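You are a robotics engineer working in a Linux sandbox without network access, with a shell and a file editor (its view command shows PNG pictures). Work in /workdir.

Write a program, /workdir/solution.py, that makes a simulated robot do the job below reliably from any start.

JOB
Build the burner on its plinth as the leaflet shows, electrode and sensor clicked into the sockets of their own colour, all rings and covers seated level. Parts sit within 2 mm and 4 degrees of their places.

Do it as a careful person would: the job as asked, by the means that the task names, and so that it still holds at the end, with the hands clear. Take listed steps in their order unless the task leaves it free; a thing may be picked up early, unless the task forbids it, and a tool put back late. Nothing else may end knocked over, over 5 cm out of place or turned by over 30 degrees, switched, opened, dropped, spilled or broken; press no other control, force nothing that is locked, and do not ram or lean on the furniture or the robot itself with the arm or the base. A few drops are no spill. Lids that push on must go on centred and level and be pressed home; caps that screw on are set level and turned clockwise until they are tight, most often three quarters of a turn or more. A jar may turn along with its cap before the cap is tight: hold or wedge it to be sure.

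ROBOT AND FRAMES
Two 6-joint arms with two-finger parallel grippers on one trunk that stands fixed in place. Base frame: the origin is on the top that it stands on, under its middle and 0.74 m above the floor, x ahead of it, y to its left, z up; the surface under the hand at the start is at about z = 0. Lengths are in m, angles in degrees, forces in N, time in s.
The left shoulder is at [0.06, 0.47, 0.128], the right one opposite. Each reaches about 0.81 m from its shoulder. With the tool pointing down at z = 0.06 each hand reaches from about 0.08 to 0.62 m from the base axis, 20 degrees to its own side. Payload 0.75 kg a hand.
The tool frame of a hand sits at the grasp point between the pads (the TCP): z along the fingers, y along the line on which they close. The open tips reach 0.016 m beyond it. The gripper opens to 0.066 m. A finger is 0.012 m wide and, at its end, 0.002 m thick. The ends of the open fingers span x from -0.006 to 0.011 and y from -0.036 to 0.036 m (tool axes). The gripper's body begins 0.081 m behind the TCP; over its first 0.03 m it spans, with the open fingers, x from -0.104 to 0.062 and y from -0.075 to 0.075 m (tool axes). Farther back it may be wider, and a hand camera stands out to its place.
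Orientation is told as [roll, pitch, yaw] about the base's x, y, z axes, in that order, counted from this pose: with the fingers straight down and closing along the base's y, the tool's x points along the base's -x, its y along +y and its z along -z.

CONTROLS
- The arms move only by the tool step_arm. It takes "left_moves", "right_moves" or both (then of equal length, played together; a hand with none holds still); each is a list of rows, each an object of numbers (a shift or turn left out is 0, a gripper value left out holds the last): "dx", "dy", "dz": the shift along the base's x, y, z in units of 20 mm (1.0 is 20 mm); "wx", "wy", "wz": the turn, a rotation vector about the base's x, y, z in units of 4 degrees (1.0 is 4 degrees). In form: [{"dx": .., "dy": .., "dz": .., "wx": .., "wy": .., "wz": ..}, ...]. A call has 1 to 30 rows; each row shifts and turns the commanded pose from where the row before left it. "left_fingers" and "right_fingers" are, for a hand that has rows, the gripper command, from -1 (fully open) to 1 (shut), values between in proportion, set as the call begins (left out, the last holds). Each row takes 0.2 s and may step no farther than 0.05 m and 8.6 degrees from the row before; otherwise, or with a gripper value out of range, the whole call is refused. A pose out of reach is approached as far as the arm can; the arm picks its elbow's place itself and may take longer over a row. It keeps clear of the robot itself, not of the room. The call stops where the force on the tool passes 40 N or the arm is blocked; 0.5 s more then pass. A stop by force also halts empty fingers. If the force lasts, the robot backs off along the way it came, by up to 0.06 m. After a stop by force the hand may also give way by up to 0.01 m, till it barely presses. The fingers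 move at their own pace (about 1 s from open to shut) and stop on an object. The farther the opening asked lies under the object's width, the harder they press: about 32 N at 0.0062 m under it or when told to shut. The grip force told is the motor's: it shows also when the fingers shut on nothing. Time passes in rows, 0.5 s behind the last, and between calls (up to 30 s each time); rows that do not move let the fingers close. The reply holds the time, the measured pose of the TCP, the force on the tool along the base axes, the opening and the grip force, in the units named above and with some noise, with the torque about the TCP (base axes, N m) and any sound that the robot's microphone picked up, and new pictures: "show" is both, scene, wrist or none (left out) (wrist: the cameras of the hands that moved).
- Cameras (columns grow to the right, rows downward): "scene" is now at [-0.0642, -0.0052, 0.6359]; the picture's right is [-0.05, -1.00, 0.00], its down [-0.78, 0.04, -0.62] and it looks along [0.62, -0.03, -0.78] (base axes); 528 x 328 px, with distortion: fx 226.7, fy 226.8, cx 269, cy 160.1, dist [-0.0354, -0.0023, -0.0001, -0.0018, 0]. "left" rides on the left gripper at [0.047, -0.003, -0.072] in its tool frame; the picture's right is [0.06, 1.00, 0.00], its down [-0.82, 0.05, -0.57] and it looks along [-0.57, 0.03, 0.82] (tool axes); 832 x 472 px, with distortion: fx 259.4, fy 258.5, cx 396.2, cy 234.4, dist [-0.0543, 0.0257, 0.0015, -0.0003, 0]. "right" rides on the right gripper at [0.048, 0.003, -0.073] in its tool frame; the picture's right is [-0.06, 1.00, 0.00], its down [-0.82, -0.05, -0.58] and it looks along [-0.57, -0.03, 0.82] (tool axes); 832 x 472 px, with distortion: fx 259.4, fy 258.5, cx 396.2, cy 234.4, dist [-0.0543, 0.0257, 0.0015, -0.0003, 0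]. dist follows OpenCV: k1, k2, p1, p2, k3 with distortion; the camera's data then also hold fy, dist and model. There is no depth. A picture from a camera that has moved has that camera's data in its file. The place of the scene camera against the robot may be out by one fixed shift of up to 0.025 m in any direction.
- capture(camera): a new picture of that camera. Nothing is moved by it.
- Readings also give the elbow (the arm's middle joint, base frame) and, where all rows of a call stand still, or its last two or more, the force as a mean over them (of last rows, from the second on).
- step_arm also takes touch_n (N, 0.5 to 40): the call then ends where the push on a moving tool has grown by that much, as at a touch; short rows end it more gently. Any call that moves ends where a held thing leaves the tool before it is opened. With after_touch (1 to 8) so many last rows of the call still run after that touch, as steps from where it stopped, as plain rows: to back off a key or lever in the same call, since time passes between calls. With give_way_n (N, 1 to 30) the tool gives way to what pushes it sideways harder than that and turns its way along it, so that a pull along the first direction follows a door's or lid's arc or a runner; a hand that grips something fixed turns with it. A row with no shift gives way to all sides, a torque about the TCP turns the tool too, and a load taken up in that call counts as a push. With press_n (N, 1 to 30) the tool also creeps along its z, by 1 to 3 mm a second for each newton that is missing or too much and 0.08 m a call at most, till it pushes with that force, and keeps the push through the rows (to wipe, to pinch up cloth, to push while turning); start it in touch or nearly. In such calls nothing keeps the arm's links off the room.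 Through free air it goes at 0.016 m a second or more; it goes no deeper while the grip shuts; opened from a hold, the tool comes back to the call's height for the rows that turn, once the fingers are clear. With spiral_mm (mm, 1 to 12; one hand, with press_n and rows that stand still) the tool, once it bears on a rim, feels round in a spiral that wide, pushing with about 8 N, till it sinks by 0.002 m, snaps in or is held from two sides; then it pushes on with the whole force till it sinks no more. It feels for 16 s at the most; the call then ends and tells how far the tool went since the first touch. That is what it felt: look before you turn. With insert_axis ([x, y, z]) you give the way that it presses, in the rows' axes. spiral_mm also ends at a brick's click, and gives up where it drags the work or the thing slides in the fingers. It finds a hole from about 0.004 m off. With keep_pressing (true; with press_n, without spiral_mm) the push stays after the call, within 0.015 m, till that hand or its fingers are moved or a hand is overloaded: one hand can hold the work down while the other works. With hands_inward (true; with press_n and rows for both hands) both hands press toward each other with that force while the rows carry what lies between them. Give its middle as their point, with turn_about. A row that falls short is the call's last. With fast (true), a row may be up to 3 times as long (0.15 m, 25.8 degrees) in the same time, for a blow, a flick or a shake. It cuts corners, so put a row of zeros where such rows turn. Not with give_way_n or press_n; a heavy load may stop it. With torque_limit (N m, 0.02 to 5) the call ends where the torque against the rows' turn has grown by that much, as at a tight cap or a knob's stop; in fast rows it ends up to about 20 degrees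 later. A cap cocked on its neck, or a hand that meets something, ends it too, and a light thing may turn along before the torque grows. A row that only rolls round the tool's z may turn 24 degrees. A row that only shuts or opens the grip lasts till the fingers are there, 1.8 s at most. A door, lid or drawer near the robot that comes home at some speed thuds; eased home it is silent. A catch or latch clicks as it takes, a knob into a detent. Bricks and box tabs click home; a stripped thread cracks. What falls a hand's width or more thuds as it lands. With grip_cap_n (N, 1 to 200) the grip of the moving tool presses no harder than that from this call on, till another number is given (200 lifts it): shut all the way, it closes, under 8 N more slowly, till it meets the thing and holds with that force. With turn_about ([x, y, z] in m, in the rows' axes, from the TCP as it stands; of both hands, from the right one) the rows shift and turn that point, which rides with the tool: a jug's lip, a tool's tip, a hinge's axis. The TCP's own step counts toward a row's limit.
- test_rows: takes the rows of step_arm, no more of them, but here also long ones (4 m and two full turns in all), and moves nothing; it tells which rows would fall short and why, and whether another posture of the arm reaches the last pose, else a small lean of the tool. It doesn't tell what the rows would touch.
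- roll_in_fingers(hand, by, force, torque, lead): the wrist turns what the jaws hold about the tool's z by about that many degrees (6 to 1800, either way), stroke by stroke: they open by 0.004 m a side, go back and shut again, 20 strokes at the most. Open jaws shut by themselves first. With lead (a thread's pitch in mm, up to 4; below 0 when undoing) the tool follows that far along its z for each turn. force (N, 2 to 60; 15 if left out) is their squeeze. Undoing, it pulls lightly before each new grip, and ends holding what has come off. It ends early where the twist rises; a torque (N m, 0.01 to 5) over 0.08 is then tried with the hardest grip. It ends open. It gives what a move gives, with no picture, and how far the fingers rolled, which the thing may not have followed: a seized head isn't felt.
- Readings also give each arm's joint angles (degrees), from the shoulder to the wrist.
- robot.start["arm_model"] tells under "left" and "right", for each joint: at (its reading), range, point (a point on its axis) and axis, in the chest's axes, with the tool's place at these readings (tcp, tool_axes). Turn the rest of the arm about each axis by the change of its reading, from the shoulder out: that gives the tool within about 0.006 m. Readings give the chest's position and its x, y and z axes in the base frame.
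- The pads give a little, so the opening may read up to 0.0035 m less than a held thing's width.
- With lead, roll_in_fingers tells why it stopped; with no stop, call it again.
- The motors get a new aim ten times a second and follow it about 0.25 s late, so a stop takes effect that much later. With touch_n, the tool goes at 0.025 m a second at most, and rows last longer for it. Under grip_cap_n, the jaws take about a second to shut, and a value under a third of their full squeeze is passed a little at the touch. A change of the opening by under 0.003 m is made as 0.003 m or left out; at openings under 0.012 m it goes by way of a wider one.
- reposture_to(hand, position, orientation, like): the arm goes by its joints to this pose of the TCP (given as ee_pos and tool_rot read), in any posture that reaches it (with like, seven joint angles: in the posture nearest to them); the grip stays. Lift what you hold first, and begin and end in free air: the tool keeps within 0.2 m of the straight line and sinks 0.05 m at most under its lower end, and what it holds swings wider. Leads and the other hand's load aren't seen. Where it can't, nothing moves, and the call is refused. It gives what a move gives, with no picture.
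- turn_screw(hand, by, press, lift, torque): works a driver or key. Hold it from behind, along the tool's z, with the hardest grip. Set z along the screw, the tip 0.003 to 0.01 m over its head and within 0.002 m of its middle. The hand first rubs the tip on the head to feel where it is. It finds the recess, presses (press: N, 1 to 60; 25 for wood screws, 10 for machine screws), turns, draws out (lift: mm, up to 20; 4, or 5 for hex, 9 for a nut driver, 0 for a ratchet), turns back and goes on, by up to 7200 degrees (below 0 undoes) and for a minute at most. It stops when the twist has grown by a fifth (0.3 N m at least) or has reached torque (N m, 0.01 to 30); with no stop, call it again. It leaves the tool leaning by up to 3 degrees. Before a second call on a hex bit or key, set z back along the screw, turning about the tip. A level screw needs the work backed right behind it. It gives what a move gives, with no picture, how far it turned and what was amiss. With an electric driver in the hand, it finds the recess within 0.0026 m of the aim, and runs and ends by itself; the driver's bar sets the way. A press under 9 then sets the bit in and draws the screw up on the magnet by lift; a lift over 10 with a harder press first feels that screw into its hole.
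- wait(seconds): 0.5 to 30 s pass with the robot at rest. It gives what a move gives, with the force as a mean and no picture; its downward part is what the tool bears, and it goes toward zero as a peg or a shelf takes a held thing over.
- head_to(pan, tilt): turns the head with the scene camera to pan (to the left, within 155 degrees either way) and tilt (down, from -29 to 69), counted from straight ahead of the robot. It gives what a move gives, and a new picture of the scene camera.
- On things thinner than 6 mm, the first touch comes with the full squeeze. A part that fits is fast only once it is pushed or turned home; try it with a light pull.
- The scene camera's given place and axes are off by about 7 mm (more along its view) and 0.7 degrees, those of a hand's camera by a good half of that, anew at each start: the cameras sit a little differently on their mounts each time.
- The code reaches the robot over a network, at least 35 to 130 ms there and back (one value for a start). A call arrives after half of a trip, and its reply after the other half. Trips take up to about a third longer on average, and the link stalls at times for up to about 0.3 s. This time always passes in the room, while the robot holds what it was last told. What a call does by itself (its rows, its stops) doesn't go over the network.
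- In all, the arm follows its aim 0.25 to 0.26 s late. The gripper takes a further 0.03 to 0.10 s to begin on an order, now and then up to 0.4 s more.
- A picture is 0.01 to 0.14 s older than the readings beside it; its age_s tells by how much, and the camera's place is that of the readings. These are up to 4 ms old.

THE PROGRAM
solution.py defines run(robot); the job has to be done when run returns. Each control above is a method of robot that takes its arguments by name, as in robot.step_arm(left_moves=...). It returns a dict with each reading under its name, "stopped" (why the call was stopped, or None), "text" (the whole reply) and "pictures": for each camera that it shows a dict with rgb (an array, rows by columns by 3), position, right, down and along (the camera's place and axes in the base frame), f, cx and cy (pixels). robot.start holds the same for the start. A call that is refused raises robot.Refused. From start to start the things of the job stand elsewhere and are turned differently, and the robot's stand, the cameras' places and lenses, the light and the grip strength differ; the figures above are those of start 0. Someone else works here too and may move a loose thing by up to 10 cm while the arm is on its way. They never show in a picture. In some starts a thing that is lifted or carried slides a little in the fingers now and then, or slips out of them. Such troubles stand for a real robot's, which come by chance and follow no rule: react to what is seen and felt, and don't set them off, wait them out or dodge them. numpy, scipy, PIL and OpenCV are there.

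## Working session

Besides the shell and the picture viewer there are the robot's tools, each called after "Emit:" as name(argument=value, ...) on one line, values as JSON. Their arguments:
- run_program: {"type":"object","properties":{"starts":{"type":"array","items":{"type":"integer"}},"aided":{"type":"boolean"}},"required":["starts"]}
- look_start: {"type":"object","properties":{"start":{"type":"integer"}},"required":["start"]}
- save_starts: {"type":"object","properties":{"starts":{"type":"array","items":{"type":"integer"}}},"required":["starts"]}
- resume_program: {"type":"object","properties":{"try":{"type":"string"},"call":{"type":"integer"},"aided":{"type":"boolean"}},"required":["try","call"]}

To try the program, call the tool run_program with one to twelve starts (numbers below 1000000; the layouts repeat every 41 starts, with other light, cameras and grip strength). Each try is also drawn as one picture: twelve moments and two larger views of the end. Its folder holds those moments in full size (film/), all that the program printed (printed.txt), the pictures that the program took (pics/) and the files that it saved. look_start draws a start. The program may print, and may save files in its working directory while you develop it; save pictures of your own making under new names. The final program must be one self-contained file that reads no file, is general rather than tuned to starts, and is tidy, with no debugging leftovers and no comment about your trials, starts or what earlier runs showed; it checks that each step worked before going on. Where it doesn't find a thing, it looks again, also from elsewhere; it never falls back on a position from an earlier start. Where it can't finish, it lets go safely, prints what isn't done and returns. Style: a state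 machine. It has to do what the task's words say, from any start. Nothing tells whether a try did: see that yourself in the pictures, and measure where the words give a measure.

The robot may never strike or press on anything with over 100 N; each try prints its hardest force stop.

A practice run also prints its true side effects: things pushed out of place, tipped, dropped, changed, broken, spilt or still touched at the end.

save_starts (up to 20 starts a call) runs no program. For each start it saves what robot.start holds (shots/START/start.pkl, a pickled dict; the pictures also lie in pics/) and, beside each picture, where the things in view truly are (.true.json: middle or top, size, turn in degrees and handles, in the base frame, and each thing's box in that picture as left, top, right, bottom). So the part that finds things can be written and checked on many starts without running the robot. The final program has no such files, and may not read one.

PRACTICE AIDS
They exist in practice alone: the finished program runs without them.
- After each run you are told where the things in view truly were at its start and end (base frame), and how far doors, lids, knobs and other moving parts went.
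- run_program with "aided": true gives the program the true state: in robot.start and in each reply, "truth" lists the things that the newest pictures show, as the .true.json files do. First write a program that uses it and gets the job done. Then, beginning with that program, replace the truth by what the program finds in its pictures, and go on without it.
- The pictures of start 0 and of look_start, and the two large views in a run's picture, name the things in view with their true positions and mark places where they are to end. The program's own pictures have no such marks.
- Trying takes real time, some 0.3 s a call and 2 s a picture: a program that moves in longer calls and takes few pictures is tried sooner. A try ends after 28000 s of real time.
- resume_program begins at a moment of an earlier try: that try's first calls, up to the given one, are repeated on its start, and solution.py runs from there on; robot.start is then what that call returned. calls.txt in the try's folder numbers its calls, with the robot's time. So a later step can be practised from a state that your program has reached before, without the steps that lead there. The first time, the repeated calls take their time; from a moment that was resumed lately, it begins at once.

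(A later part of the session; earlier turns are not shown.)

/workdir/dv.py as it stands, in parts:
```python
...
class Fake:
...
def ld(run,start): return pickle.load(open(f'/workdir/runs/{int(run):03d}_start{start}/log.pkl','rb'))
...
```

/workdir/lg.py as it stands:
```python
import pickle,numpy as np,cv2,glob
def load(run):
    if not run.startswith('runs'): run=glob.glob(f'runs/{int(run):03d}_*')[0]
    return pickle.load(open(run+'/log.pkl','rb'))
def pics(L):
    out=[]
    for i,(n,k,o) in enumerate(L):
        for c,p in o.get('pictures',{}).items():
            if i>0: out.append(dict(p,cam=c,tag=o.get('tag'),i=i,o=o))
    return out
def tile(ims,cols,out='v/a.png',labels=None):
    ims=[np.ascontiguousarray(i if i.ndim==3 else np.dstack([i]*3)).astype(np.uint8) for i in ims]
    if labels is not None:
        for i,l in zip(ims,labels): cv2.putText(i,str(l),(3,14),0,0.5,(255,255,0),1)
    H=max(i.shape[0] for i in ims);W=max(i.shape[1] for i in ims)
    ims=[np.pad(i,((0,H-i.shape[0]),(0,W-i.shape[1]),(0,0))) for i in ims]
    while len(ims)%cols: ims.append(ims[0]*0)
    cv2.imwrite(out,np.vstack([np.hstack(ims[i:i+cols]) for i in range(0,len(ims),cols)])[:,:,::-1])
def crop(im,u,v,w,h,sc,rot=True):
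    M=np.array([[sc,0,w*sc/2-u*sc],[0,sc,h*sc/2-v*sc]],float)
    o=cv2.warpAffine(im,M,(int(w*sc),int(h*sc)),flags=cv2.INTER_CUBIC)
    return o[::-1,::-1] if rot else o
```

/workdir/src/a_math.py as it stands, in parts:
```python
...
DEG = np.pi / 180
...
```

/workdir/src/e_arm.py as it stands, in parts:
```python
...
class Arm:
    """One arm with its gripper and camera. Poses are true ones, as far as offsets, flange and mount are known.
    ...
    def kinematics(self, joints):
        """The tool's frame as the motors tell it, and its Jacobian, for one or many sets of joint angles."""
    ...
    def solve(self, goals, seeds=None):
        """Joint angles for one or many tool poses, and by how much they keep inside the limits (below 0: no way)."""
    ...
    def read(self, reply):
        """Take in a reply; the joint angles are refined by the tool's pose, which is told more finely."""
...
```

Emit:
run_program(starts=[0,34,6,14])

```text
start 0: the program ran to its end; ended at 989 s after 615 calls; force stops 0; side effects: none; picture: runs/018_start0/film.png
truly, at the start (base frame, m): burner plinth middle [0.336, -0.032, 0.023], turned 89.0 degrees; mixing tube middle [0.157, 0.085, 0.017], turned 160.0 degrees; spoked burner head middle [0.471, 0.287, 0.023], turned -162.0 degrees; brass flame ring middle [0.305, 0.312, 0.019], turned 165.0 degrees; black cover ring middle [0.411, -0.289, 0.019], turned -169.0 degrees; small brass crown middle [0.374, -0.48, 0.01], turned -22.0 degrees; small black cover middle [0.25, -0.24, 0.02], turned -90.0 degrees; spark electrode middle [0.435, -0.385, 0.036], turned -90.0 degrees; flame sensor middle [0.375, -0.385, 0.036], turned -90.0 degrees; burner leaflet middle [0.605, -0.02, 0.133], turned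 -90.0 degrees; burner ring board middle [0.34, 0.26, 0.006], turned -90.0 degrees; burner parts board middle [0.34, -0.3, 0.012], turned -90.0 degrees; teal t-shirt middle [0.246, -0.648, 0.022], its own corners (two of the hem, then the upper outer ends) [[0.269, -0.698, 0.003], [0.24, -0.644, 0.002], [0.307, -0.615, 0.001], [0.131, -0.692, 0.001]], the middle of its top edge [0.21, -0.603, 0.002], 22% lying open
truly, at the end (base frame, m): burner plinth middle [0.336, -0.033, 0.023], turned 89.0 degrees; mixing tube middle [0.157, 0.085, 0.017], turned 160.0 degrees; spoked burner head middle [0.471, 0.287, 0.023], turned -162.0 degrees; brass flame ring middle [0.305, 0.312, 0.019], turned 165.0 degrees; black cover ring middle [0.411, -0.289, 0.019], turned -169.0 degrees; small brass crown middle [0.374, -0.48, 0.01], turned -22.0 degrees; small black cover middle [0.25, -0.24, 0.02], turned -90.0 degrees; spark electrode middle [0.335, -0.065, 0.056], turned -52.0 degrees; flame sensor middle [0.303, -0.032, 0.056], turned -66.0 degrees; burner parts board middle [0.34, -0.3, 0.012], turned -90.0 degrees; burner ring board middle [0.34, 0.26, 0.006], turned -90.0 degrees; teal t-shirt middle [0.246, -0.648, 0.022], its own corners (two of the hem, then the upper outer ends) [[0.269, -0.698, 0.003], [0.24, -0.644, 0.002], [0.307, -0.615, 0.001], [0.131, -0.692, 0.001]], the middle of its top edge [0.21, -0.603, 0.002], 22% lying open
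mixing tube: it was moved
mixing tube: it was moved
mixing tube: it was moved
mixing tube: it was moved
mixing tube: it was moved
mixing tube: it was moved
mixing tube: it was moved
mixing tube: it was moved
mixing tube: it was moved
Not done: mixing tube, spoked head, brass ring, black ring, brass crown, black cover

start 34: the program ran to its end; ended at 1180 s after 889 calls; force stops 0; side effects: none; picture: runs/018_start34/film.png
truly, at the start (base frame, m): burner plinth middle [0.3, -0.02, 0.023], turned -90.0 degrees; mixing tube middle [0.152, 0.089, 0.017], turned -50.0 degrees; spoked burner head middle [0.41, 0.2, 0.023], turned -50.0 degrees; brass flame ring middle [0.351, 0.407, 0.018], turned 146.0 degrees; black cover ring middle [0.38, -0.277, 0.019], turned -32.0 degrees; small brass crown middle [0.464, -0.467, 0.01], turned -81.0 degrees; small black cover middle [0.152, -0.268, 0.008], turned 161.0 degrees; spark electrode middle [0.435, -0.385, 0.036], turned -90.0 degrees; flame sensor middle [0.375, -0.385, 0.036], turned -90.0 degrees; burner parts board middle [0.34, -0.3, 0.012], turned -90.0 degrees; burner ring board middle [0.34, 0.26, 0.006], turned -90.0 degrees; burner leaflet middle [0.613, -0.035, 0.133], turned -89.0 degrees
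truly, at the end (base frame, m): burner plinth middle [0.297, -0.015, 0.023], turned -90.0 degrees; mixing tube middle [0.297, -0.016, 0.05], turned -6.0 degrees; spoked burner head middle [0.297, -0.015, 0.05], turned -90.0 degrees; brass flame ring middle [0.296, -0.016, 0.062], turned 60.0 degrees; black cover ring middle [0.296, -0.016, 0.07], turned -10.0 degrees; small brass crown middle [0.296, -0.017, 0.065], turned -128.0 degrees; small black cover middle [0.296, -0.017, 0.076], turned -179.0 degrees; spark electrode middle [0.297, 0.017, 0.056], turned -24.0 degrees; flame sensor middle [0.33, -0.015, 0.056], turned -40.0 degrees; burner parts board middle [0.34, -0.3, 0.012], turned -90.0 degrees; burner ring board middle [0.34, 0.26, 0.006], turned -90.0 degrees; teal t-shirt middle [0.246, -0.648, 0.022], its own corners (two of the hem, then the upper outer ends) [[0.269, -0.698, 0.003], [0.24, -0.644, 0.002], [0.307, -0.615, 0.001], [0.131, -0.692, 0.001]], the middle of its top edge [0.21, -0.603, 0.002], 22% lying open
mixing tube: it was moved
The burner is built.

start 6: the program ran to its end; ended at 1625 s after 1093 calls; force stops 1, the hardest at 46 N; side effects: none; picture: runs/018_start6/film.png
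truly, at the start (base frame, m): burner plinth middle [0.303, -0.061, 0.023], turned -91.0 degrees; mixing tube middle [0.212, 0.082, 0.029], turned -157.0 degrees; spoked burner head middle [0.41, 0.15, 0.023], turned -50.0 degrees; brass flame ring middle [0.324, 0.361, 0.018], turned -21.0 degrees; black cover ring middle [0.344, -0.333, 0.019], turned 94.0 degrees; small brass crown middle [0.397, -0.506, 0.016], turned -146.0 degrees; small black cover middle [0.169, -0.291, 0.01], turned -62.0 degrees; flame sensor middle [0.373, -0.428, 0.036], turned -90.0 degrees; burner ring board middle [0.34, 0.21, 0.006], turned -90.0 degrees; burner parts board middle [0.338, -0.344, 0.012], turned -90.0 degrees
truly, at the end (base frame, m): burner plinth middle [0.304, -0.053, 0.023], turned -91.0 degrees; spoked burner head middle [0.304, -0.054, 0.05], turned -90.0 degrees; brass flame ring middle [0.303, -0.055, 0.062], turned -120.0 degrees; black cover ring middle [0.303, -0.056, 0.07], turned 119.0 degrees; small brass crown middle [0.304, -0.053, 0.065], turned -33.0 degrees; small black cover middle [0.304, -0.053, 0.076], turned -169.0 degrees; spark electrode middle [0.305, -0.021, 0.056], turned -35.0 degrees; flame sensor middle [0.337, -0.054, 0.056], turned -58.0 degrees; burner parts board middle [0.337, -0.344, 0.012], turned -90.0 degrees; burner ring board middle [0.34, 0.21, 0.006], turned -90.0 degrees; teal t-shirt middle [0.245, -0.698, 0.022], its own corners (two of the hem, then the upper outer ends) [[0.268, -0.749, 0.003], [0.239, -0.694, 0.002], [0.307, -0.666, 0.001], [0.13, -0.742, 0.001]], the middle of its top edge [0.21, -0.653, 0.002], 22% lying open
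mixing tube: it is not where it was seen
mixing tube: it is not where it was seen
mixing tube: it is not where it was seen
mixing tube: it is not where it was seen
mixing tube: it is not where it was seen
mixing tube: it is not where it was seen
black cover: it was moved
black cover: it is not where it was seen
black cover: it was moved
black cover: it was moved
black cover: it is not where it was seen
black cover: it was moved
black cover: it was moved
Not done: black cover

start 14: the program ran to its end; ended at 1317 s after 1056 calls; force stops 0; side effects: none; picture: runs/018_start14/film.png
truly, at the start (base frame, m): burner plinth middle [0.3, -0.12, 0.023], turned -90.0 degrees; mixing tube middle [0.147, -0.18, 0.017], turned -159.0 degrees; spoked burner head middle [0.351, 0.097, 0.023], turned -158.0 degrees; brass flame ring middle [0.285, 0.32, 0.018], turned 127.0 degrees; black cover ring middle [0.382, -0.337, 0.019], turned -2.0 degrees; small brass crown middle [0.208, -0.49, 0.022], turned -57.0 degrees; small black cover middle [0.198, -0.337, 0.02], turned 24.0 degrees; spark electrode middle [0.435, -0.485, 0.036], turned -90.0 degrees; flame sensor middle [0.375, -0.485, 0.036], turned -90.0 degrees; burner parts board middle [0.34, -0.4, 0.012], turned -90.0 degrees; burner leaflet middle [0.616, -0.138, 0.133], turned -89.0 degrees; burner ring board middle [0.31, 0.166, 0.006], turned -94.0 degrees
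truly, at the end (base frame, m): burner plinth middle [0.297, -0.126, 0.023], turned -89.0 degrees; spoked burner head middle [0.297, -0.126, 0.05], turned -89.0 degrees; brass flame ring middle [0.296, -0.127, 0.062], turned -48.0 degrees; black cover ring middle [0.295, -0.126, 0.07], turned 47.0 degrees; small brass crown middle [0.296, -0.127, 0.065], turned 13.0 degrees; small black cover middle [0.295, -0.127, 0.076], turned 71.0 degrees; flame sensor middle [0.329, -0.126, 0.056], turned -23.0 degrees; burner parts board middle [0.34, -0.4, 0.012], turned -90.0 degrees; burner ring board middle [0.31, 0.166, 0.006], turned -94.0 degrees; teal t-shirt middle [0.245, -0.748, 0.022], its own corners (two of the hem, then the upper outer ends) [[0.268, -0.799, 0.003], [0.239, -0.744, 0.002], [0.307, -0.716, 0.001], [0.13, -0.792, 0.001]], the middle of its top edge [0.21, -0.703, 0.002], 22% lying open
spoked head: the arm was stopped on its way
black cover: it was moved
black cover: it does not sit well
Not done: black cover
```

```bash
cd /workdir && cat > nt.sh <<'E'
#!/bin/bash
# nt.sh run start first last [regex]
awk -v a=$3 -v b=$4 '$1+0>=a && $1+0<=b && $0 !~ /^ /' runs/$(printf %03d $1)_start$2/notes.txt | grep -E "${5:-.}" | grep -vE "${6:-^$}" | sed -E 's/ +/ /g; s/\[ /[/g; s/ \]/]/g' | cut -c1-${W:-210}
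E
chmod +x nt.sh; ./nt.sh 18 34 70 260 . ' swing | == (choose|lift|bring|release)'
```

```text
75 140.2 inspect 0.56 [1.21 0.25] [0.236 0.179 -1.583] [0.441 -0.382 0.011] 0.5
75 140.2 == grasp spark electrode
75 140.2 plans [(1.4, 'right', 12, 24), (1.4, 'right', 12, 24), (1.5, 'right', 12, 24), (1.6, 'right', 12, 24)]
80 146.2 last look 0.5 [1.58 0.27] [0.3 -0.1 0.1][-0.29 -0.02 0.]
85 152.2 steer (1.6, 0.2) 345 (1.4, 0.5) 345 (1.7, 0.5) 345 (1.3, 0.5) 345 (0.2, 0.2) [0.1 -0.1 0.][0.08 0.3 0.04]
86 154.4 reach [1. 0.9 0.8][0.42 -0.29 0.03]
87 155.6 grip 0 0.0086
90 159.6 hold 0.24 68 [-0.5 0. -0.4][-0.26 2.24 0.06] slid 0.49 [-1.5 -0.1 -2.8][0.22 -2.45 -0.04]
90 159.6 seats [0.2 0.2 0.2]
93 164.6 hold 0.48 65 [-0.2 0.4 0.][-0.72 -0.49 0.11] slid 0.48 [-0.2 0.4 0.][-0.72 -0.49 0.11]
93 164.6 plinth 0.62 535 [1. -0.2 0.3][-0.08 0.02 0.02]
93 164.6 == align spark electrode
96 167.6 hold 0.44 67 [-0.1 -0.5 0.][0.45 -0.24 -0.07] slid 0.44 [-0.1 -0.5 0.][0.45 -0.24 -0.07]
96 167.6 plinth 0.54 446 [0. -0.3 -0.1][-0.02 0. -0.12]
107 180.9 steer (3.7, 1.5) 345 (0.9, 1.2) 35 (1.9, 1.1) 45 (2.8, 1.3) 35 (2.2, 1.2) 345 (5.9, 1.1) 45 (0.8, 1.1) 45 (3.2, 1.1) 345 (3.3, 0.9) 345 (3.1, 0.7) 345 (1.5, 1.0) 34 (0.8, 0.9) [0. 0.4 0.][0.58 0.67 0.
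108 181.7 hold 0.48 66 [0. -0. 0.1][-0.08 -0.2 0.01] slid 0.48 [0. -0. 0.1][-0.08 -0.2 0.01]
108 181.7 plinth 0.53 444 [-0.3 0. 0.3][-0.07 0.01 0.04]
120 196.5 steer (4.2, 0.9) 345 (4.4, 0.7) 34 (1.9, 0.3) 345 (1.4, 0.3) 3 (1.5, 0.6) 35 (1.9, 0.6) 345 (1.5, 0.3) 35 (2.8, 0.4) 345 (1.7, 0.5) 35 (3.4, 0.5) 34 (1.9, 0.5) 345 (2.9, 0.5) 345 [-1. -0.8 0.][-0. 0.4
121 197.3 hold 0.45 67 [0.2 -0.2 -0.1][-0.03 0.76 0.01] slid 0.42 [2.9 0.3 2.2][-1. 8.86 0.24]
121 197.3 plinth 0.54 460 [0.2 0.1 -0.5][0.02 -0. 0.04]
133 211.9 steer (0.6, 1.2) 5 (5.3, 1.8) 345 (5.4, 1.1) 34 (1.2, 1.3) 45 (0.7, 1.2) 5 (0.9, 1.2) 45 (1.8, 1.4) 35 (2.7, 1.4) 345 (1.7, 1.1) 3 (1.7, 1.4) 45 (3.4, 1.1) 34 (0.6, 1.3) 45 [0.1 0.3 0.][1.26 0.07 0.38
134 212.7 hold 0.48 67 [0.2 -0.1 -0.1][-0.04 0.83 0.01] slid 0.48 [0.2 -0.1 -0.1][-0.04 0.83 0.01]
134 212.7 plinth 0.54 458 [0. 0. 0.1][-0.03 0.02 -0.07]
134 212.7 aligned [1. 0.8 15.7][0.51 -1.08 -0.29]
134 212.7 == insert spark electrode
135 215.0 inserted [1.5 0.3 9.5][0.26 -1.54 -0.32] [-1.5 -3.1 3.1]
136 216.0 nudged [1.4 0.3 9.3][0.28 -1.5 -0.32] [-1.4 -1.8 6.9]
137 217.0 nudged [1.2 0.2 9.1][0.23 -1.41 -0.34] [-5.6 -10.1 5.9]
137 217.0 == withdraw spark electrode
140 220.6 hold 0.48 68 [-0. -0.1 -0.1][0.22 0.01 -0.04] slid 0.48 [-0. -0.1 -0.1][0.22 0.01 -0.04]
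140 220.6 plinth 0.56 482 [0.1 -0.1 -0.][-0.08 0. 0.14]
140 220.6 == align spark electrode
143 223.3 hold 0.49 67 [0.1 -0.3 0.1][0.16 0.04 -0.03] slid 0.49 [0.1 -0.3 0.1][0.16 0.04 -0.03]
143 223.3 plinth 0.53 451 [-0. 0.1 0.3][0.07 -0.06 -0.08]
155 237.8 steer (4.7, 1.2) 34 (2.8, 0.1) 345 (1.2, 0.5) 35 (6.1, 0.5) 3 (5.9, 0.6) 345 (3.9, 0.8) 35 (2.2, 0.6) 4 (3.6, 0.6) 35 (2.2, 0.5) 345 (3.0, 0.5) 35 (1.8, 0.6) 45 (3.6, 0.4) 35 [-1.5 0.7 0.][0.38 0.1 -0
156 238.6 hold 0.45 68 [0.1 -0.1 0.1][0.14 0.37 -0.02] slid 0.45 [0.1 -0.1 0.1][0.14 0.37 -0.02]
156 238.6 plinth 0.55 437 [-0.1 -0.1 -0.1][0.08 0.05 0.04]
156 238.6 aligned [0.3 -0.8 8.8][-0.48 -0.77 0.14]
156 238.6 == insert spark electrode
157 240.6 inserted [0.2 -0.7 8.6][-0.29 -0.84 -0.23] [-0.9 -1.1 8.4]
158 241.6 nudged [0.1 -0.7 8.5][-0.3 -0.83 -0.28] [-3.8 -7.5 9.]
159 242.6 nudged [-0.5 -0.3 7.4][-0.18 -0.81 -0.22] [1. 1.8 12.3]
159 242.6 == withdraw spark electrode
162 246.2 hold 0.51 68 [0.2 0. 0.1][-0.01 0.53 0.] slid 0.51 [-0. -0. 0.9][-0.09 1.19 0.02]
162 246.2 plinth 0.57 491 [0.3 0.3 -0.1][0.02 -0.05 0.]
162 246.2 == align spark electrode
165 248.9 hold 0.45 68 [0.2 -0.2 -0.][0.28 0.44 -0.04] slid 0.43 [3.5 -0.5 3.3][0.43 10.22 -0.1]
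165 248.9 plinth 0.55 465 [-0.2 0. 0.1][-0.03 -0.02 -0.05]
177 263.4 steer (3.9, 0.5) 345 (4.3, 0.7) 345 (1.2, 0.1) 45 (3.1, 0.5) 35 (3.9, 0.3) 345 (2.1, 0.3) 35 (5.4, 0.4) 345 (1.6, 0.4) 345 (1.1, 0.4) 35 (6.7, 0.5) 34 (1.9, 0.3) 345 (3.8, 0.3) 345 [0.1 1.7 -0.][0.19 
178 264.2 hold 0.44 67 [0.2 -0.1 -0.1][-0.16 0.86 0.03] slid 0.44 [3.4 0.3 3.3][-0.78 10.5 0.19]
178 264.2 plinth 0.53 460 [-0. -0.2 -0.2][-0.04 0.03 -0.03]
178 264.2 aligned [-0.7 0.4 14.8][-0.08 0.37 0.07]
178 264.2 == insert spark electrode
179 266.5 inserted [1.1 0.2 9.][-0.34 -0.41 -0.23] [-4.5 -8.2 4.5]
180 267.5 nudged [0.8 0.4 8.6][-0.32 -0.37 -0.24] [-1.9 -3.2 7.4]
181 268.5 nudged [-0. 0.3 7.6][-0.35 -0.25 -0.29] [-1.4 -1. 10.5]
181 268.5 == withdraw spark electrode
184 272.1 hold 0.48 67 [0. 0.1 0.1][-0.01 0.05 0.] slid 0.48 [0. 0.1 0.1][-0.01 0.05 0.]
184 272.1 plinth 0.58 500 [0.3 -0. 0.1][0.04 0.06 0.01]
184 272.1 == align spark electrode
187 274.8 hold 0.42 67 [0.1 -0.3 -0.][0.16 0.29 -0.03] slid 0.47 [2.4 -0.3 1.6][-0.09 6.62 0.02]
187 274.8 plinth 0.56 461 [-0.1 -0.1 0.1][-0.04 -0.07 0.05]
189 277.4 steer (6.2, 1.2) 45 (1.4, 0.7) 4 (1.0, 0.5) [0.4 -0.3 -0.][0.45 -0.17 0.3]
190 278.1 hold 0.41 68 [0.1 -0.1 -0.][0.04 0.44 -0.] slid 0.4 [3.1 0. 2.3][-0.61 9.24 0.15]
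190 278.1 plinth 0.53 459 [-0.5 0. -0.][-0.02 0.05 -0.]
190 278.1 aligned [-0.7 0.3 13.4][-0.06 -0.14 -0.3]
190 278.1 == insert spark electrode
191 280.3 inserted [-0.4 0.4 3.2][-0.5 -0.82 -0.36] [1.6 3.7 5.5]
192 281.3 nudged [-0.4 0.3 1.3][-0.53 -1. -0.34] [0.6 -0.9 4.2]
193 282.3 nudged [-0.3 0.3 0.8][-0.57 -1.1 -0.34] [-5. -9.6 5.3]
193 282.3 == click spark electrode
194 283.3 pressed [-0.3 0.3 0.4][-0.57 -1.1 -0.34] [0.5 0.3 12.3]
195 284.3 pressed [-0.3 0.3 0.4][-0.57 -1.11 -0.38] [1.1 2.3 15.9]
196 285.3 heard ['heard: snap']
196 285.3 pressed [-0.2 0.5 -0.2][-0.58 -1.16 -0.39] [1.2 3.2 20.1]
197 286.2 relaxed [-0.2 0.5 -0.3][-0.58 -1.15 -0.35] [6.9 12. 5.1]
198 288.1 grip 0.0242 0.0246
198 288.1 let go [-0.5 0. -0.3][-0.66 -1.05 -0.45] [0.3 2.2 0.7]
200 291.8 == verify spark electrode
206 297.4 plinth 0.61 1233 [0.7 -0. -0.4][0.12 -0.12 0.06]
206 297.4 verify 0.47 [0.96 0.2] [0.6 0.1 -1.][-0.06 -1.9 0.]
206 297.4 == inspect flame sensor
206 297.4 plans [(1.6, 'right', 12, 24), (1.6, 'right', 12, 24), (1.7, 'right', 12, 24), (1.8, 'right', 12, 24)]
212 306.9 inspect 0.5 [0.64 0.67] [-0.077 0.679 -2.234] [0.38 -0.382 0.01] 0.6
212 306.9 == grasp flame sensor
212 306.9 plans [(1.6, 'right', 12, 24), (1.6, 'right', 12, 24), (1.6, 'right', 12, 24), (1.7, 'right', 12, 24)]
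217 312.9 last look 0.5 [0.85 0.65] [0.9 0. 0.][-0.14 0.09 0.]
220 316.1 steer (1.4, 0.3) 45 (1.4, 0.7) 34 (0.9, 0.5) [-0.2 0.9 0.][0.32 0.61 -0.46]
222 319.1 reach [1.1 1.2 0.][0.08 -0.31 0.1]
223 320.3 grip 0 0.0086
226 324.5 hold 0.4 67 [-0.8 -0.8 -0.4][0.57 1.02 -0.12] slid 0.49 [-0.7 -0.1 -2.][-0.13 -0.61 0.03]
226 324.5 seats [0.1 0.1 0.1]
229 329.1 hold 0.53 66 [-0.1 0.1 0.1][-0.06 -0.29 0.01] slid 0.53 [-0.1 0.1 0.1][-0.06 -0.29 0.01]
229 329.1 plinth 0.67 662 [-0.5 0.1 0.1][0.01 0.1 0.09]
229 329.1 == align flame sensor
232 332.9 hold 0.52 66 [-0.2 0.2 -0.][-0.19 -0.37 0.04] slid 0.52 [-0.2 0.2 -0.][-0.19 -0.37 0.04]
232 332.9 plinth 0.58 448 [0. 0.1 0.1][-0.04 -0.1 -0.07]
236 337.8 steer (4.9, 0.8) 4 (3.1, 0.4) 45 (2.3, 0.2) 345 (3.1, 0.2) 34 (0.9, 0.4) [0.1 -0.4 -0.][-0.23 -0.31 0.05]
237 338.6 hold 0.5 67 [-0.1 -0.5 -0.][0.88 -0.24 -0.17] slid 0.5 [-0.1 -0.5 -0.][0.88 -0.24 -0.17]
237 338.6 plinth 0.58 463 [-0.1 -0.2 0.1][-0.07 0.02 -0.05]
237 338.6 steer (1.0, 0.7) [-0.4 0.2 0.][0.49 0.54 -0.01]
238 339.5 hold 0.56 67 [-0.1 -0.5 -0.][0.92 -0.3 -0.18] slid 0.56 [-0.1 -0.5 -0.][0.92 -0.3 -0.18]
238 339.5 plinth 0.58 463 [-0. 0. 0.][-0.02 0.01 0.02]
238 339.5 aligned [-0. 0.6 11.8][0.78 -0.2 -0.01]
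238 339.5 == insert flame sensor
239 341.7 inserted [0.7 0.4 11.4][0.78 -0.36 0.] [-1.4 -1.2 0.2]
240 342.7 nudged [1.4 -0.5 10.1][0.54 -0.46 -0.07] [2.1 3.1 4.7]
241 343.6 nudged [2.3 -0.9 8.1][0.36 -0.75 -0.08] [0.8 1.3 7.9]
241 343.6 == withdraw flame sensor
244 347.2 hold 0.47 66 [0.1 0.1 0.][0.04 0.09 -0.01] slid 0.51 [-0.9 -0. -0.8][0.37 -2.61 -0.06]
244 347.2 plinth 0.6 526 [-0.1 0.2 -0.2][0.04 0.07 0.08]
244 347.2 == align flame sensor
247 350.0 hold 0.5 65 [-0.2 0.6 -0.][-0.67 -0.38 0.13] slid 0.5 [-0.2 0.6 -0.][-0.67 -0.38 0.13]
247 350.0 plinth 0.58 469 [0.1 -0.1 0.1][-0.01 -0.07 -0.04]
259 364.5 steer (3.2, 0.7) 345 (4.1, 0.9) 45 (1.1, 0.7) 35 (7.0, 0.7) 34 (2.0, 1.0) 35 (5.2, 0.4) 34 (1.4, 0.6) 345 (1.4, 0.9) 34 (4.2, 0.6) 4 (2.2, 0.8) 345 (2.6, 0.5) 345 (3.0, 1.1) 345 [0.2 -1.3 -0.][-1.01 -
260 365.3 hold 0.43 67 [0.1 -0. -0.1][0.29 0.08 -0.06] slid 0.43 [0.1 -0. -0.1][0.29 0.08 -0.06]
260 365.3 plinth 0.57 439 [0.1 0. -0.1][0.05 -0.06 -0.02]
```

View /workdir/runs/018_start34/film.png

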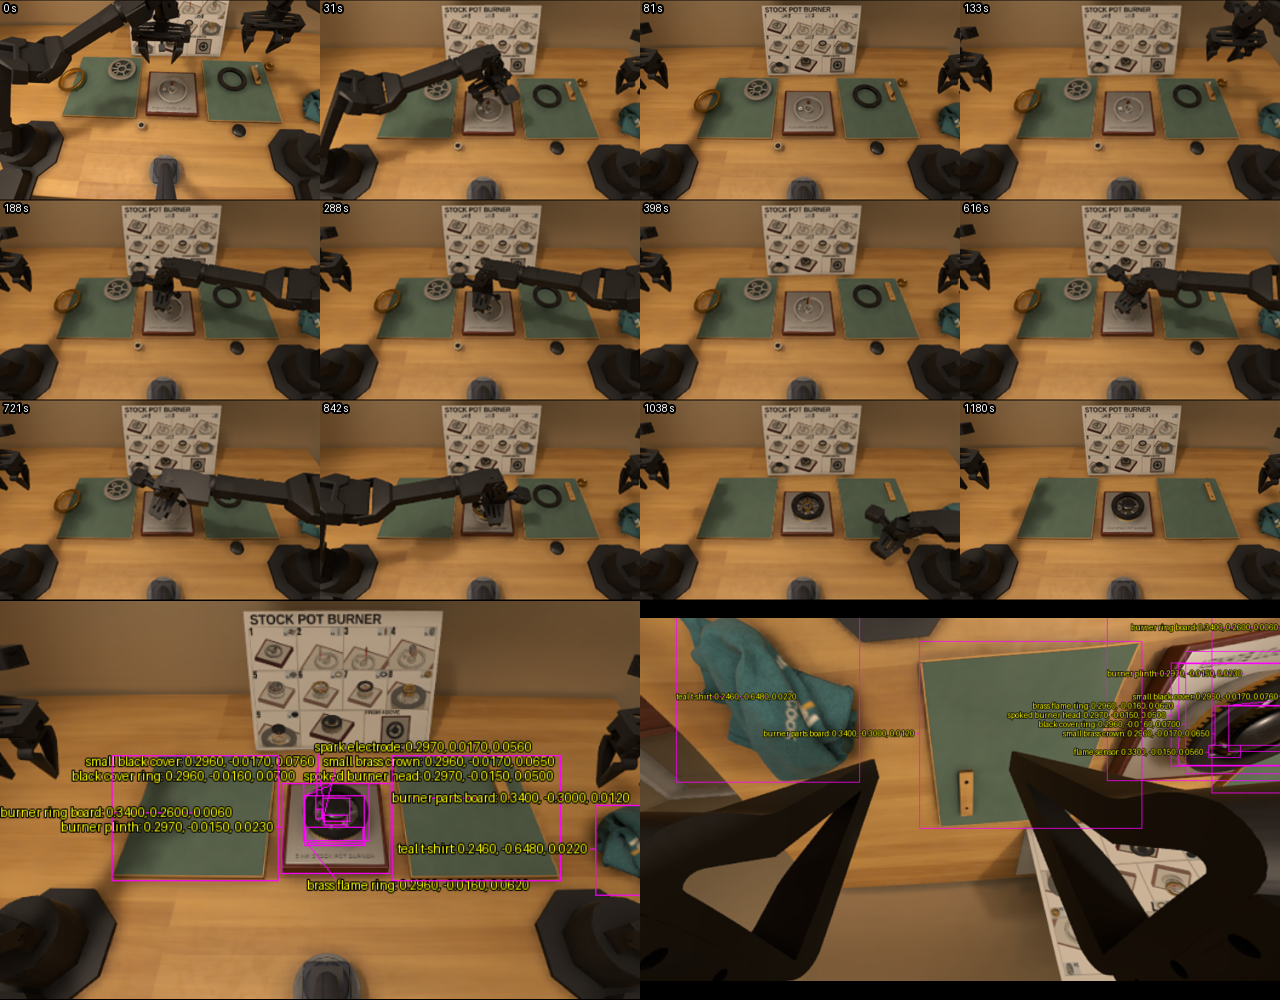

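```bash
cd /workdir && cat > t15.py <<'E'
from dv import *
run,st,side,a,b=int(sys.argv[1]),int(sys.argv[2]),sys.argv[3],int(sys.argv[4]),int(sys.argv[5])
L=ld(run,st);arm=Arm(Fake(L),side);arm.read(L[a][2]);q0=arm.joints;q=q0;c=np.zeros(6)
for i in range(a+1,b+1):
    n,k,o=L[i]
    if n!='step_arm' or side+'_moves' not in k: continue
    arm.read(o);J=arm.kinematics((q+arm.joints)/2)[1];q=arm.joints;cs=[]
    for r in k[side+'_moves']: c=c+np.linalg.solve(J,np.array([r.get(x,0)*s for x,s in zip(('dx','dy','dz','wx','wy','wz'),[.02]*3+[4*DEG]*3)]));cs.append(c)
    print(i,len(cs),'|'.join('%5.2f %5.2f %5.2f %5.2f'%(cs[0][j]/DEG,c[j]/DEG,(q-q0)[j]/DEG,(q-q0-c)[j]/DEG) for j in (0,1,2,3,4,5)))
E
python3 t15.py 18 34 right 96 135; python3 t15.py 18 34 right 143 157
```

```text
97 3 -0.00 -0.01 -0.01  0.01|-0.01  0.00 -0.03 -0.03|-0.01 -0.00  0.23  0.23| 0.99 -0.17  0.08  0.25|-1.19 -0.00 -0.68 -0.68|-0.40  0.81  0.12 -0.69
98 3 -0.00 -0.02  0.01  0.03| 0.00  0.00 -0.10 -0.11|-0.01 -0.00  0.55  0.55| 1.03 -0.04  0.17  0.21| 0.00  0.00 -0.79 -0.79|-0.35  1.31  0.80 -0.50
99 3  0.01 -0.02 -0.02 -0.00|-0.01  0.00 -0.11 -0.11|-0.03 -0.01  0.50  0.51|-0.13 -0.05 -0.12 -0.08|-1.76 -0.32 -0.89 -0.57|-0.38  1.13  0.84 -0.29
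100 3 -0.00 -0.02 -0.02 -0.00|-0.00  0.00 -0.14 -0.15|-0.00 -0.01  0.48  0.49| 1.07 -0.00 -0.03 -0.03|-0.32 -0.32 -0.80 -0.48|-0.53  0.92  0.83 -0.10
101 3 -0.01 -0.02 -0.01  0.01|-0.01  0.00 -0.14 -0.14|-0.02 -0.01  0.46  0.47| 1.06  0.09  0.26  0.17|-1.71 -0.31 -1.59 -1.28|-0.37  0.93  0.62 -0.30
102 3  0.01 -0.01  0.01  0.02|-0.00  0.00 -0.20 -0.21|-0.02 -0.01  0.58  0.59| 0.02  0.07  0.10  0.03|-1.67 -0.02 -0.95 -0.93|-0.61  0.65  0.12 -0.53
103 3 -0.00 -0.02 -0.05 -0.03|-0.01  0.00 -0.19 -0.19|-0.02 -0.01  0.51  0.52| 0.04  0.10  0.13  0.02|-1.81 -0.14 -1.32 -1.17|-0.12  1.20  0.73 -0.47
104 3 -0.00 -0.02 -0.02 -0.01|-0.01  0.00 -0.25 -0.26|-0.02 -0.01  0.52  0.52| 1.12  0.15  0.45  0.30|-1.74  0.04 -0.68 -0.72|-0.42  0.98  0.69 -0.29
105 3 -0.00 -0.02 -0.04 -0.02|-0.01  0.00 -0.27 -0.27|-0.02 -0.00  0.52  0.53| 1.06  0.02  0.55  0.53|-1.74 -0.08 -1.19 -1.11|-0.40  0.96  0.41 -0.54
106 3 -0.00 -0.02 -0.05 -0.04|-0.01  0.00 -0.30 -0.31|-0.02 -0.00  0.56  0.57| 1.09 -0.09  0.18  0.27|-1.74 -0.00 -0.89 -0.88|-0.42  1.01  0.47 -0.54
107 3 -0.03 -0.02 -0.07 -0.06|-0.01  0.00 -0.32 -0.32|-0.02 -0.00  0.54  0.55| 1.21 -0.00  0.30  0.31|-1.78 -0.09 -0.91 -0.83| 0.94  1.01  0.64 -0.36
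108 1 -0.02 -0.02 -0.07 -0.05| 0.00  0.00 -0.37 -0.37|-0.00 -0.00  0.51  0.51|-0.00 -0.00 -0.10 -0.10|-0.09 -0.09 -0.68 -0.60| 1.01  1.01  0.72 -0.28
109 3  0.00 -0.01 -0.07 -0.06|-0.02 -0.00 -0.38 -0.38|-0.01  0.00  0.50  0.50| 1.14 -0.02  0.05  0.07|-1.77 -0.59 -1.41 -0.83|-0.73  0.47  0.19 -0.29
110 3 -0.02 -0.01 -0.06 -0.04|-0.01 -0.00 -0.41 -0.41|-0.01 -0.00  0.50  0.50| 1.22  0.27  0.40  0.12|-1.76 -0.16 -1.18 -1.02| 0.42  0.45  0.39 -0.07
111 3 -0.00 -0.01 -0.07 -0.06|-0.01 -0.00 -0.42 -0.42|-0.01  0.00  0.51  0.51| 1.12  0.19  0.50  0.31|-1.76 -0.06 -0.99 -0.93|-0.75  0.50  0.11 -0.39
112 3 -0.02 -0.01 -0.08 -0.07|-0.00 -0.00 -0.41 -0.40|-0.01  0.00  0.49  0.49| 1.22  0.15  0.16  0.01|-0.05 -0.06 -0.91 -0.84| 0.45  0.50  0.42 -0.08
113 3  0.00 -0.01 -0.09 -0.08|-0.01 -0.00 -0.44 -0.44| 0.00  0.00  0.61  0.61| 1.18  0.23  0.29  0.06|-0.06 -0.06 -0.89 -0.83|-0.92  0.40 -0.21 -0.61
114 3  0.00 -0.01 -0.07 -0.06|-0.02 -0.00 -0.48 -0.48|-0.01 -0.00  0.60  0.60| 1.20  0.30  0.50  0.20|-1.87 -0.17 -1.02 -0.85|-0.87  0.53  0.21 -0.32
115 3 -0.00 -0.01 -0.08 -0.07|-0.00 -0.00 -0.50 -0.50|-0.01  0.00  0.60  0.60| 1.17  0.20  0.62  0.42|-0.16 -0.17 -0.89 -0.72|-0.94  0.44 -0.41 -0.85
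116 3  0.00 -0.02 -0.10 -0.08|-0.01 -0.00 -0.51 -0.51|-0.01  0.00  0.62  0.62| 1.18  0.11  0.19  0.08|-1.86 -0.19 -1.09 -0.90|-0.86  0.69  0.30 -0.38
117 3 -0.00 -0.02 -0.09 -0.07|-0.01 -0.00 -0.55 -0.54|-0.00 -0.00  0.64  0.64| 1.25  0.23  0.51  0.28|-0.19 -0.19 -0.76 -0.57|-0.91  0.58  0.20 -0.37
118 3 -0.03 -0.02 -0.08 -0.07|-0.01 -0.00 -0.53 -0.53|-0.02 -0.00  0.62  0.62| 1.28  0.16  0.21  0.05|-1.90 -0.23 -1.28 -1.05| 0.53  0.58  0.51 -0.08
119 3 -0.00 -0.02 -0.10 -0.08|-0.01 -0.00 -0.57 -0.57|-0.01 -0.00  0.72  0.72| 1.19  0.21  0.26  0.05|-1.89 -0.15 -1.53 -1.38|-0.79  0.63  0.44 -0.19
120 3 -0.00 -0.01 -0.08 -0.06|-0.01 -0.00 -0.58 -0.58|-0.01 -0.00  0.71  0.72| 1.23  0.28  0.35  0.07|-2.00 -0.09 -1.41 -1.31|-0.83  0.49  0.08 -0.41
121 1 -0.01 -0.01 -0.07 -0.06|-0.00 -0.00 -0.58 -0.57|-0.00 -0.00  0.70  0.70| 0.28  0.28  0.29  0.01|-0.09 -0.09 -1.31 -1.22| 0.49  0.49  0.10 -0.40
122 3 -0.00 -0.02 -0.07 -0.06|-0.00 -0.00 -0.65 -0.64|-0.00 -0.00  0.70  0.70| 0.25  0.29 -0.01 -0.30|-0.09 -0.10 -0.79 -0.70|-0.41  0.77  0.51 -0.26
123 3 -0.00 -0.01 -0.04 -0.03|-0.02 -0.01 -0.66 -0.65|-0.00  0.01  0.66  0.65| 1.19  0.04  0.07  0.03|-2.09 -0.91 -1.84 -0.94|-0.77  0.48  0.40 -0.08
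124 3 -0.02 -0.02 -0.08 -0.07|-0.01 -0.01 -0.65 -0.64|-0.01  0.01  0.66  0.65| 1.18  0.26  0.47  0.21|-2.04 -0.33 -1.14 -0.81| 0.43  0.47  0.31 -0.16
125 3  0.01 -0.01 -0.07 -0.06|-0.01 -0.00 -0.68 -0.68|-0.02  0.00  0.66  0.66| 0.19  0.24  0.39  0.15|-2.03 -0.38 -1.32 -0.95|-1.17 -0.05 -0.71 -0.66
126 3  0.00 -0.01 -0.09 -0.07|-0.00 -0.01 -0.69 -0.69|-0.01  0.00  0.66  0.66| 0.21  0.25  0.46  0.21|-0.37 -0.38 -1.17 -0.79|-0.87  0.43 -0.09 -0.51
127 3  0.01 -0.01 -0.06 -0.05|-0.01 -0.01 -0.70 -0.70|-0.01  0.00  0.61  0.61| 0.18  0.24  0.10 -0.14|-2.04 -0.36 -1.21 -0.85|-1.13  0.22  0.09 -0.13
128 3 -0.00 -0.01 -0.07 -0.06|-0.01 -0.00 -0.73 -0.72|-0.00  0.00  0.63  0.63| 1.17  0.20  0.56  0.36|-0.36 -0.36 -0.98 -0.62|-0.77  0.51 -0.29 -0.81
129 3  0.00 -0.01 -0.08 -0.07|-0.01 -0.01 -0.76 -0.75|-0.01  0.00  0.62  0.62| 1.18  0.14  0.59  0.45|-2.01 -0.35 -1.27 -0.92|-0.84  0.63  0.14 -0.49
130 3 -0.02 -0.01 -0.09 -0.07|-0.00 -0.01 -0.73 -0.73|-0.00  0.00  0.60  0.60| 1.28  0.08  0.42  0.33|-0.34 -0.35 -1.00 -0.64| 0.59  0.64  0.32 -0.32
131 3  0.01 -0.01 -0.10 -0.09|-0.01 -0.01 -0.77 -0.76|-0.02  0.00  0.62  0.62| 0.03  0.08  0.26  0.18|-1.97 -0.30 -1.56 -1.26|-0.88  0.55  0.09 -0.46
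132 3 -0.02 -0.01 -0.09 -0.08|-0.01 -0.01 -0.82 -0.81|-0.01  0.00  0.65  0.65| 1.33  0.11  0.40  0.29|-1.99 -0.18 -1.17 -0.99| 0.50  0.55  0.32 -0.23
133 3  0.01 -0.01 -0.08 -0.07|-0.01 -0.01 -0.77 -0.77|-0.01  0.00  0.63  0.62| 0.06  0.12  0.05 -0.07|-2.02 -0.23 -0.90 -0.67|-0.73  0.68  0.34 -0.34
134 1 -0.01 -0.01 -0.10 -0.08|-0.01 -0.01 -0.79 -0.78| 0.00  0.00  0.61  0.60| 0.12  0.12  0.08 -0.04|-0.23 -0.23 -0.82 -0.59| 0.68  0.68  0.38 -0.30
135 8 -0.01 -0.01 -0.08 -0.06| 0.25  1.98 -0.19 -2.17|-0.01  0.01  0.73  0.72| 0.12  0.11  0.07 -0.04|-0.23 -0.23 -1.02 -0.78| 0.69  0.70  0.43 -0.27
144 3 -0.00  0.00  0.01  0.01| 0.01  0.00  0.02  0.02|-0.01  0.00  0.55  0.55| 1.05 -0.16 -0.03  0.13|-1.37 -0.17 -1.34 -1.16|-0.01  0.01  0.13  0.12
145 3  0.00  0.00 -0.01 -0.01| 0.00  0.00  0.06  0.06|-0.00 -0.00  0.55  0.55| 1.01  0.07  0.42  0.35|-1.98  0.05 -1.14 -1.19|-1.21 -0.01 -0.51 -0.51
146 3  0.00  0.00  0.22  0.22| 0.00  0.00  0.02  0.02|-0.01 -0.00  0.57  0.57| 1.10  0.03  0.40  0.37| 0.06  0.05 -1.09 -1.14|-1.29  0.44  0.31 -0.13
147 3  0.00  0.00  0.33  0.33| 0.00  0.00  0.03  0.03|-0.01 -0.00  0.51  0.52| 0.51 -0.62  0.04  0.65| 0.05  0.06 -0.83 -0.89| 0.43  0.45  0.48  0.03
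148 3  0.00 -0.00  0.20  0.21| 0.00 -0.00  0.04  0.04|-0.01  0.00  0.56  0.56| 0.19 -1.04 -0.77  0.27|-1.96  0.08 -1.12 -1.19|-0.39  1.14  1.11 -0.04
149 3 -0.00 -0.00  0.12  0.13|-0.00 -0.00  0.07  0.08|-0.00 -0.00  0.53  0.54| 0.55 -0.65 -0.09  0.56| 0.08  0.08 -0.84 -0.93|-0.72  0.70  0.20 -0.50
150 3 -0.01 -0.00  0.12  0.12| 0.00 -0.00  0.07  0.07|-0.00 -0.00  0.56  0.56|-0.64 -0.65 -0.51  0.13|-1.96  0.08 -1.08 -1.17| 0.68  0.70  0.82  0.11
151 3 -0.00 -0.00  0.07  0.07|-0.00  0.00  0.06  0.06|-0.00 -0.00  0.55  0.55| 0.77 -0.51 -0.08  0.43| 0.08  0.08 -0.90 -0.98|-1.01  0.53  0.32 -0.21
152 3  0.00 -0.00  0.06  0.06|-0.00  0.00  0.10  0.10|-0.00 -0.01  0.56  0.56| 0.86 -0.38 -0.29  0.09|-1.97  0.06 -1.11 -1.18|-1.04  0.43  0.60  0.17
153 3 -0.00 -0.00 -0.02 -0.02|-0.00  0.00  0.10  0.10|-0.01 -0.01  0.56  0.57| 0.91 -0.22  0.31  0.53| 0.07  0.07 -0.92 -0.98|-1.10  0.22 -0.09 -0.31
154 3  0.01 -0.00 -0.00 -0.00| 0.01  0.00  0.11  0.10|-0.02 -0.01  0.55  0.56|-0.25 -0.23 -0.18  0.04|-1.96  0.06 -1.13 -1.19|-1.41 -0.04 -0.20 -0.16
155 3  0.00 -0.00  0.02  0.02| 0.00  0.00  0.12  0.11|-0.01 -0.01  0.55  0.57| 1.07 -0.16  0.30  0.46| 0.06  0.06 -0.93 -0.99|-1.23  0.17 -0.08 -0.24
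156 1 -0.00 -0.00  0.02  0.02| 0.00  0.00  0.12  0.11|-0.01 -0.01  0.55  0.57|-0.16 -0.16  0.30  0.46| 0.06  0.06 -0.93 -0.99| 0.17  0.17 -0.08 -0.24
157 6 -0.00 -0.00  0.13  0.13| 0.21  1.20  0.12 -1.09|-0.01  0.07  0.59  0.52|-0.16 -0.16  0.00  0.16| 0.06  0.03 -1.02 -1.05| 0.17  0.17  0.48  0.31
```

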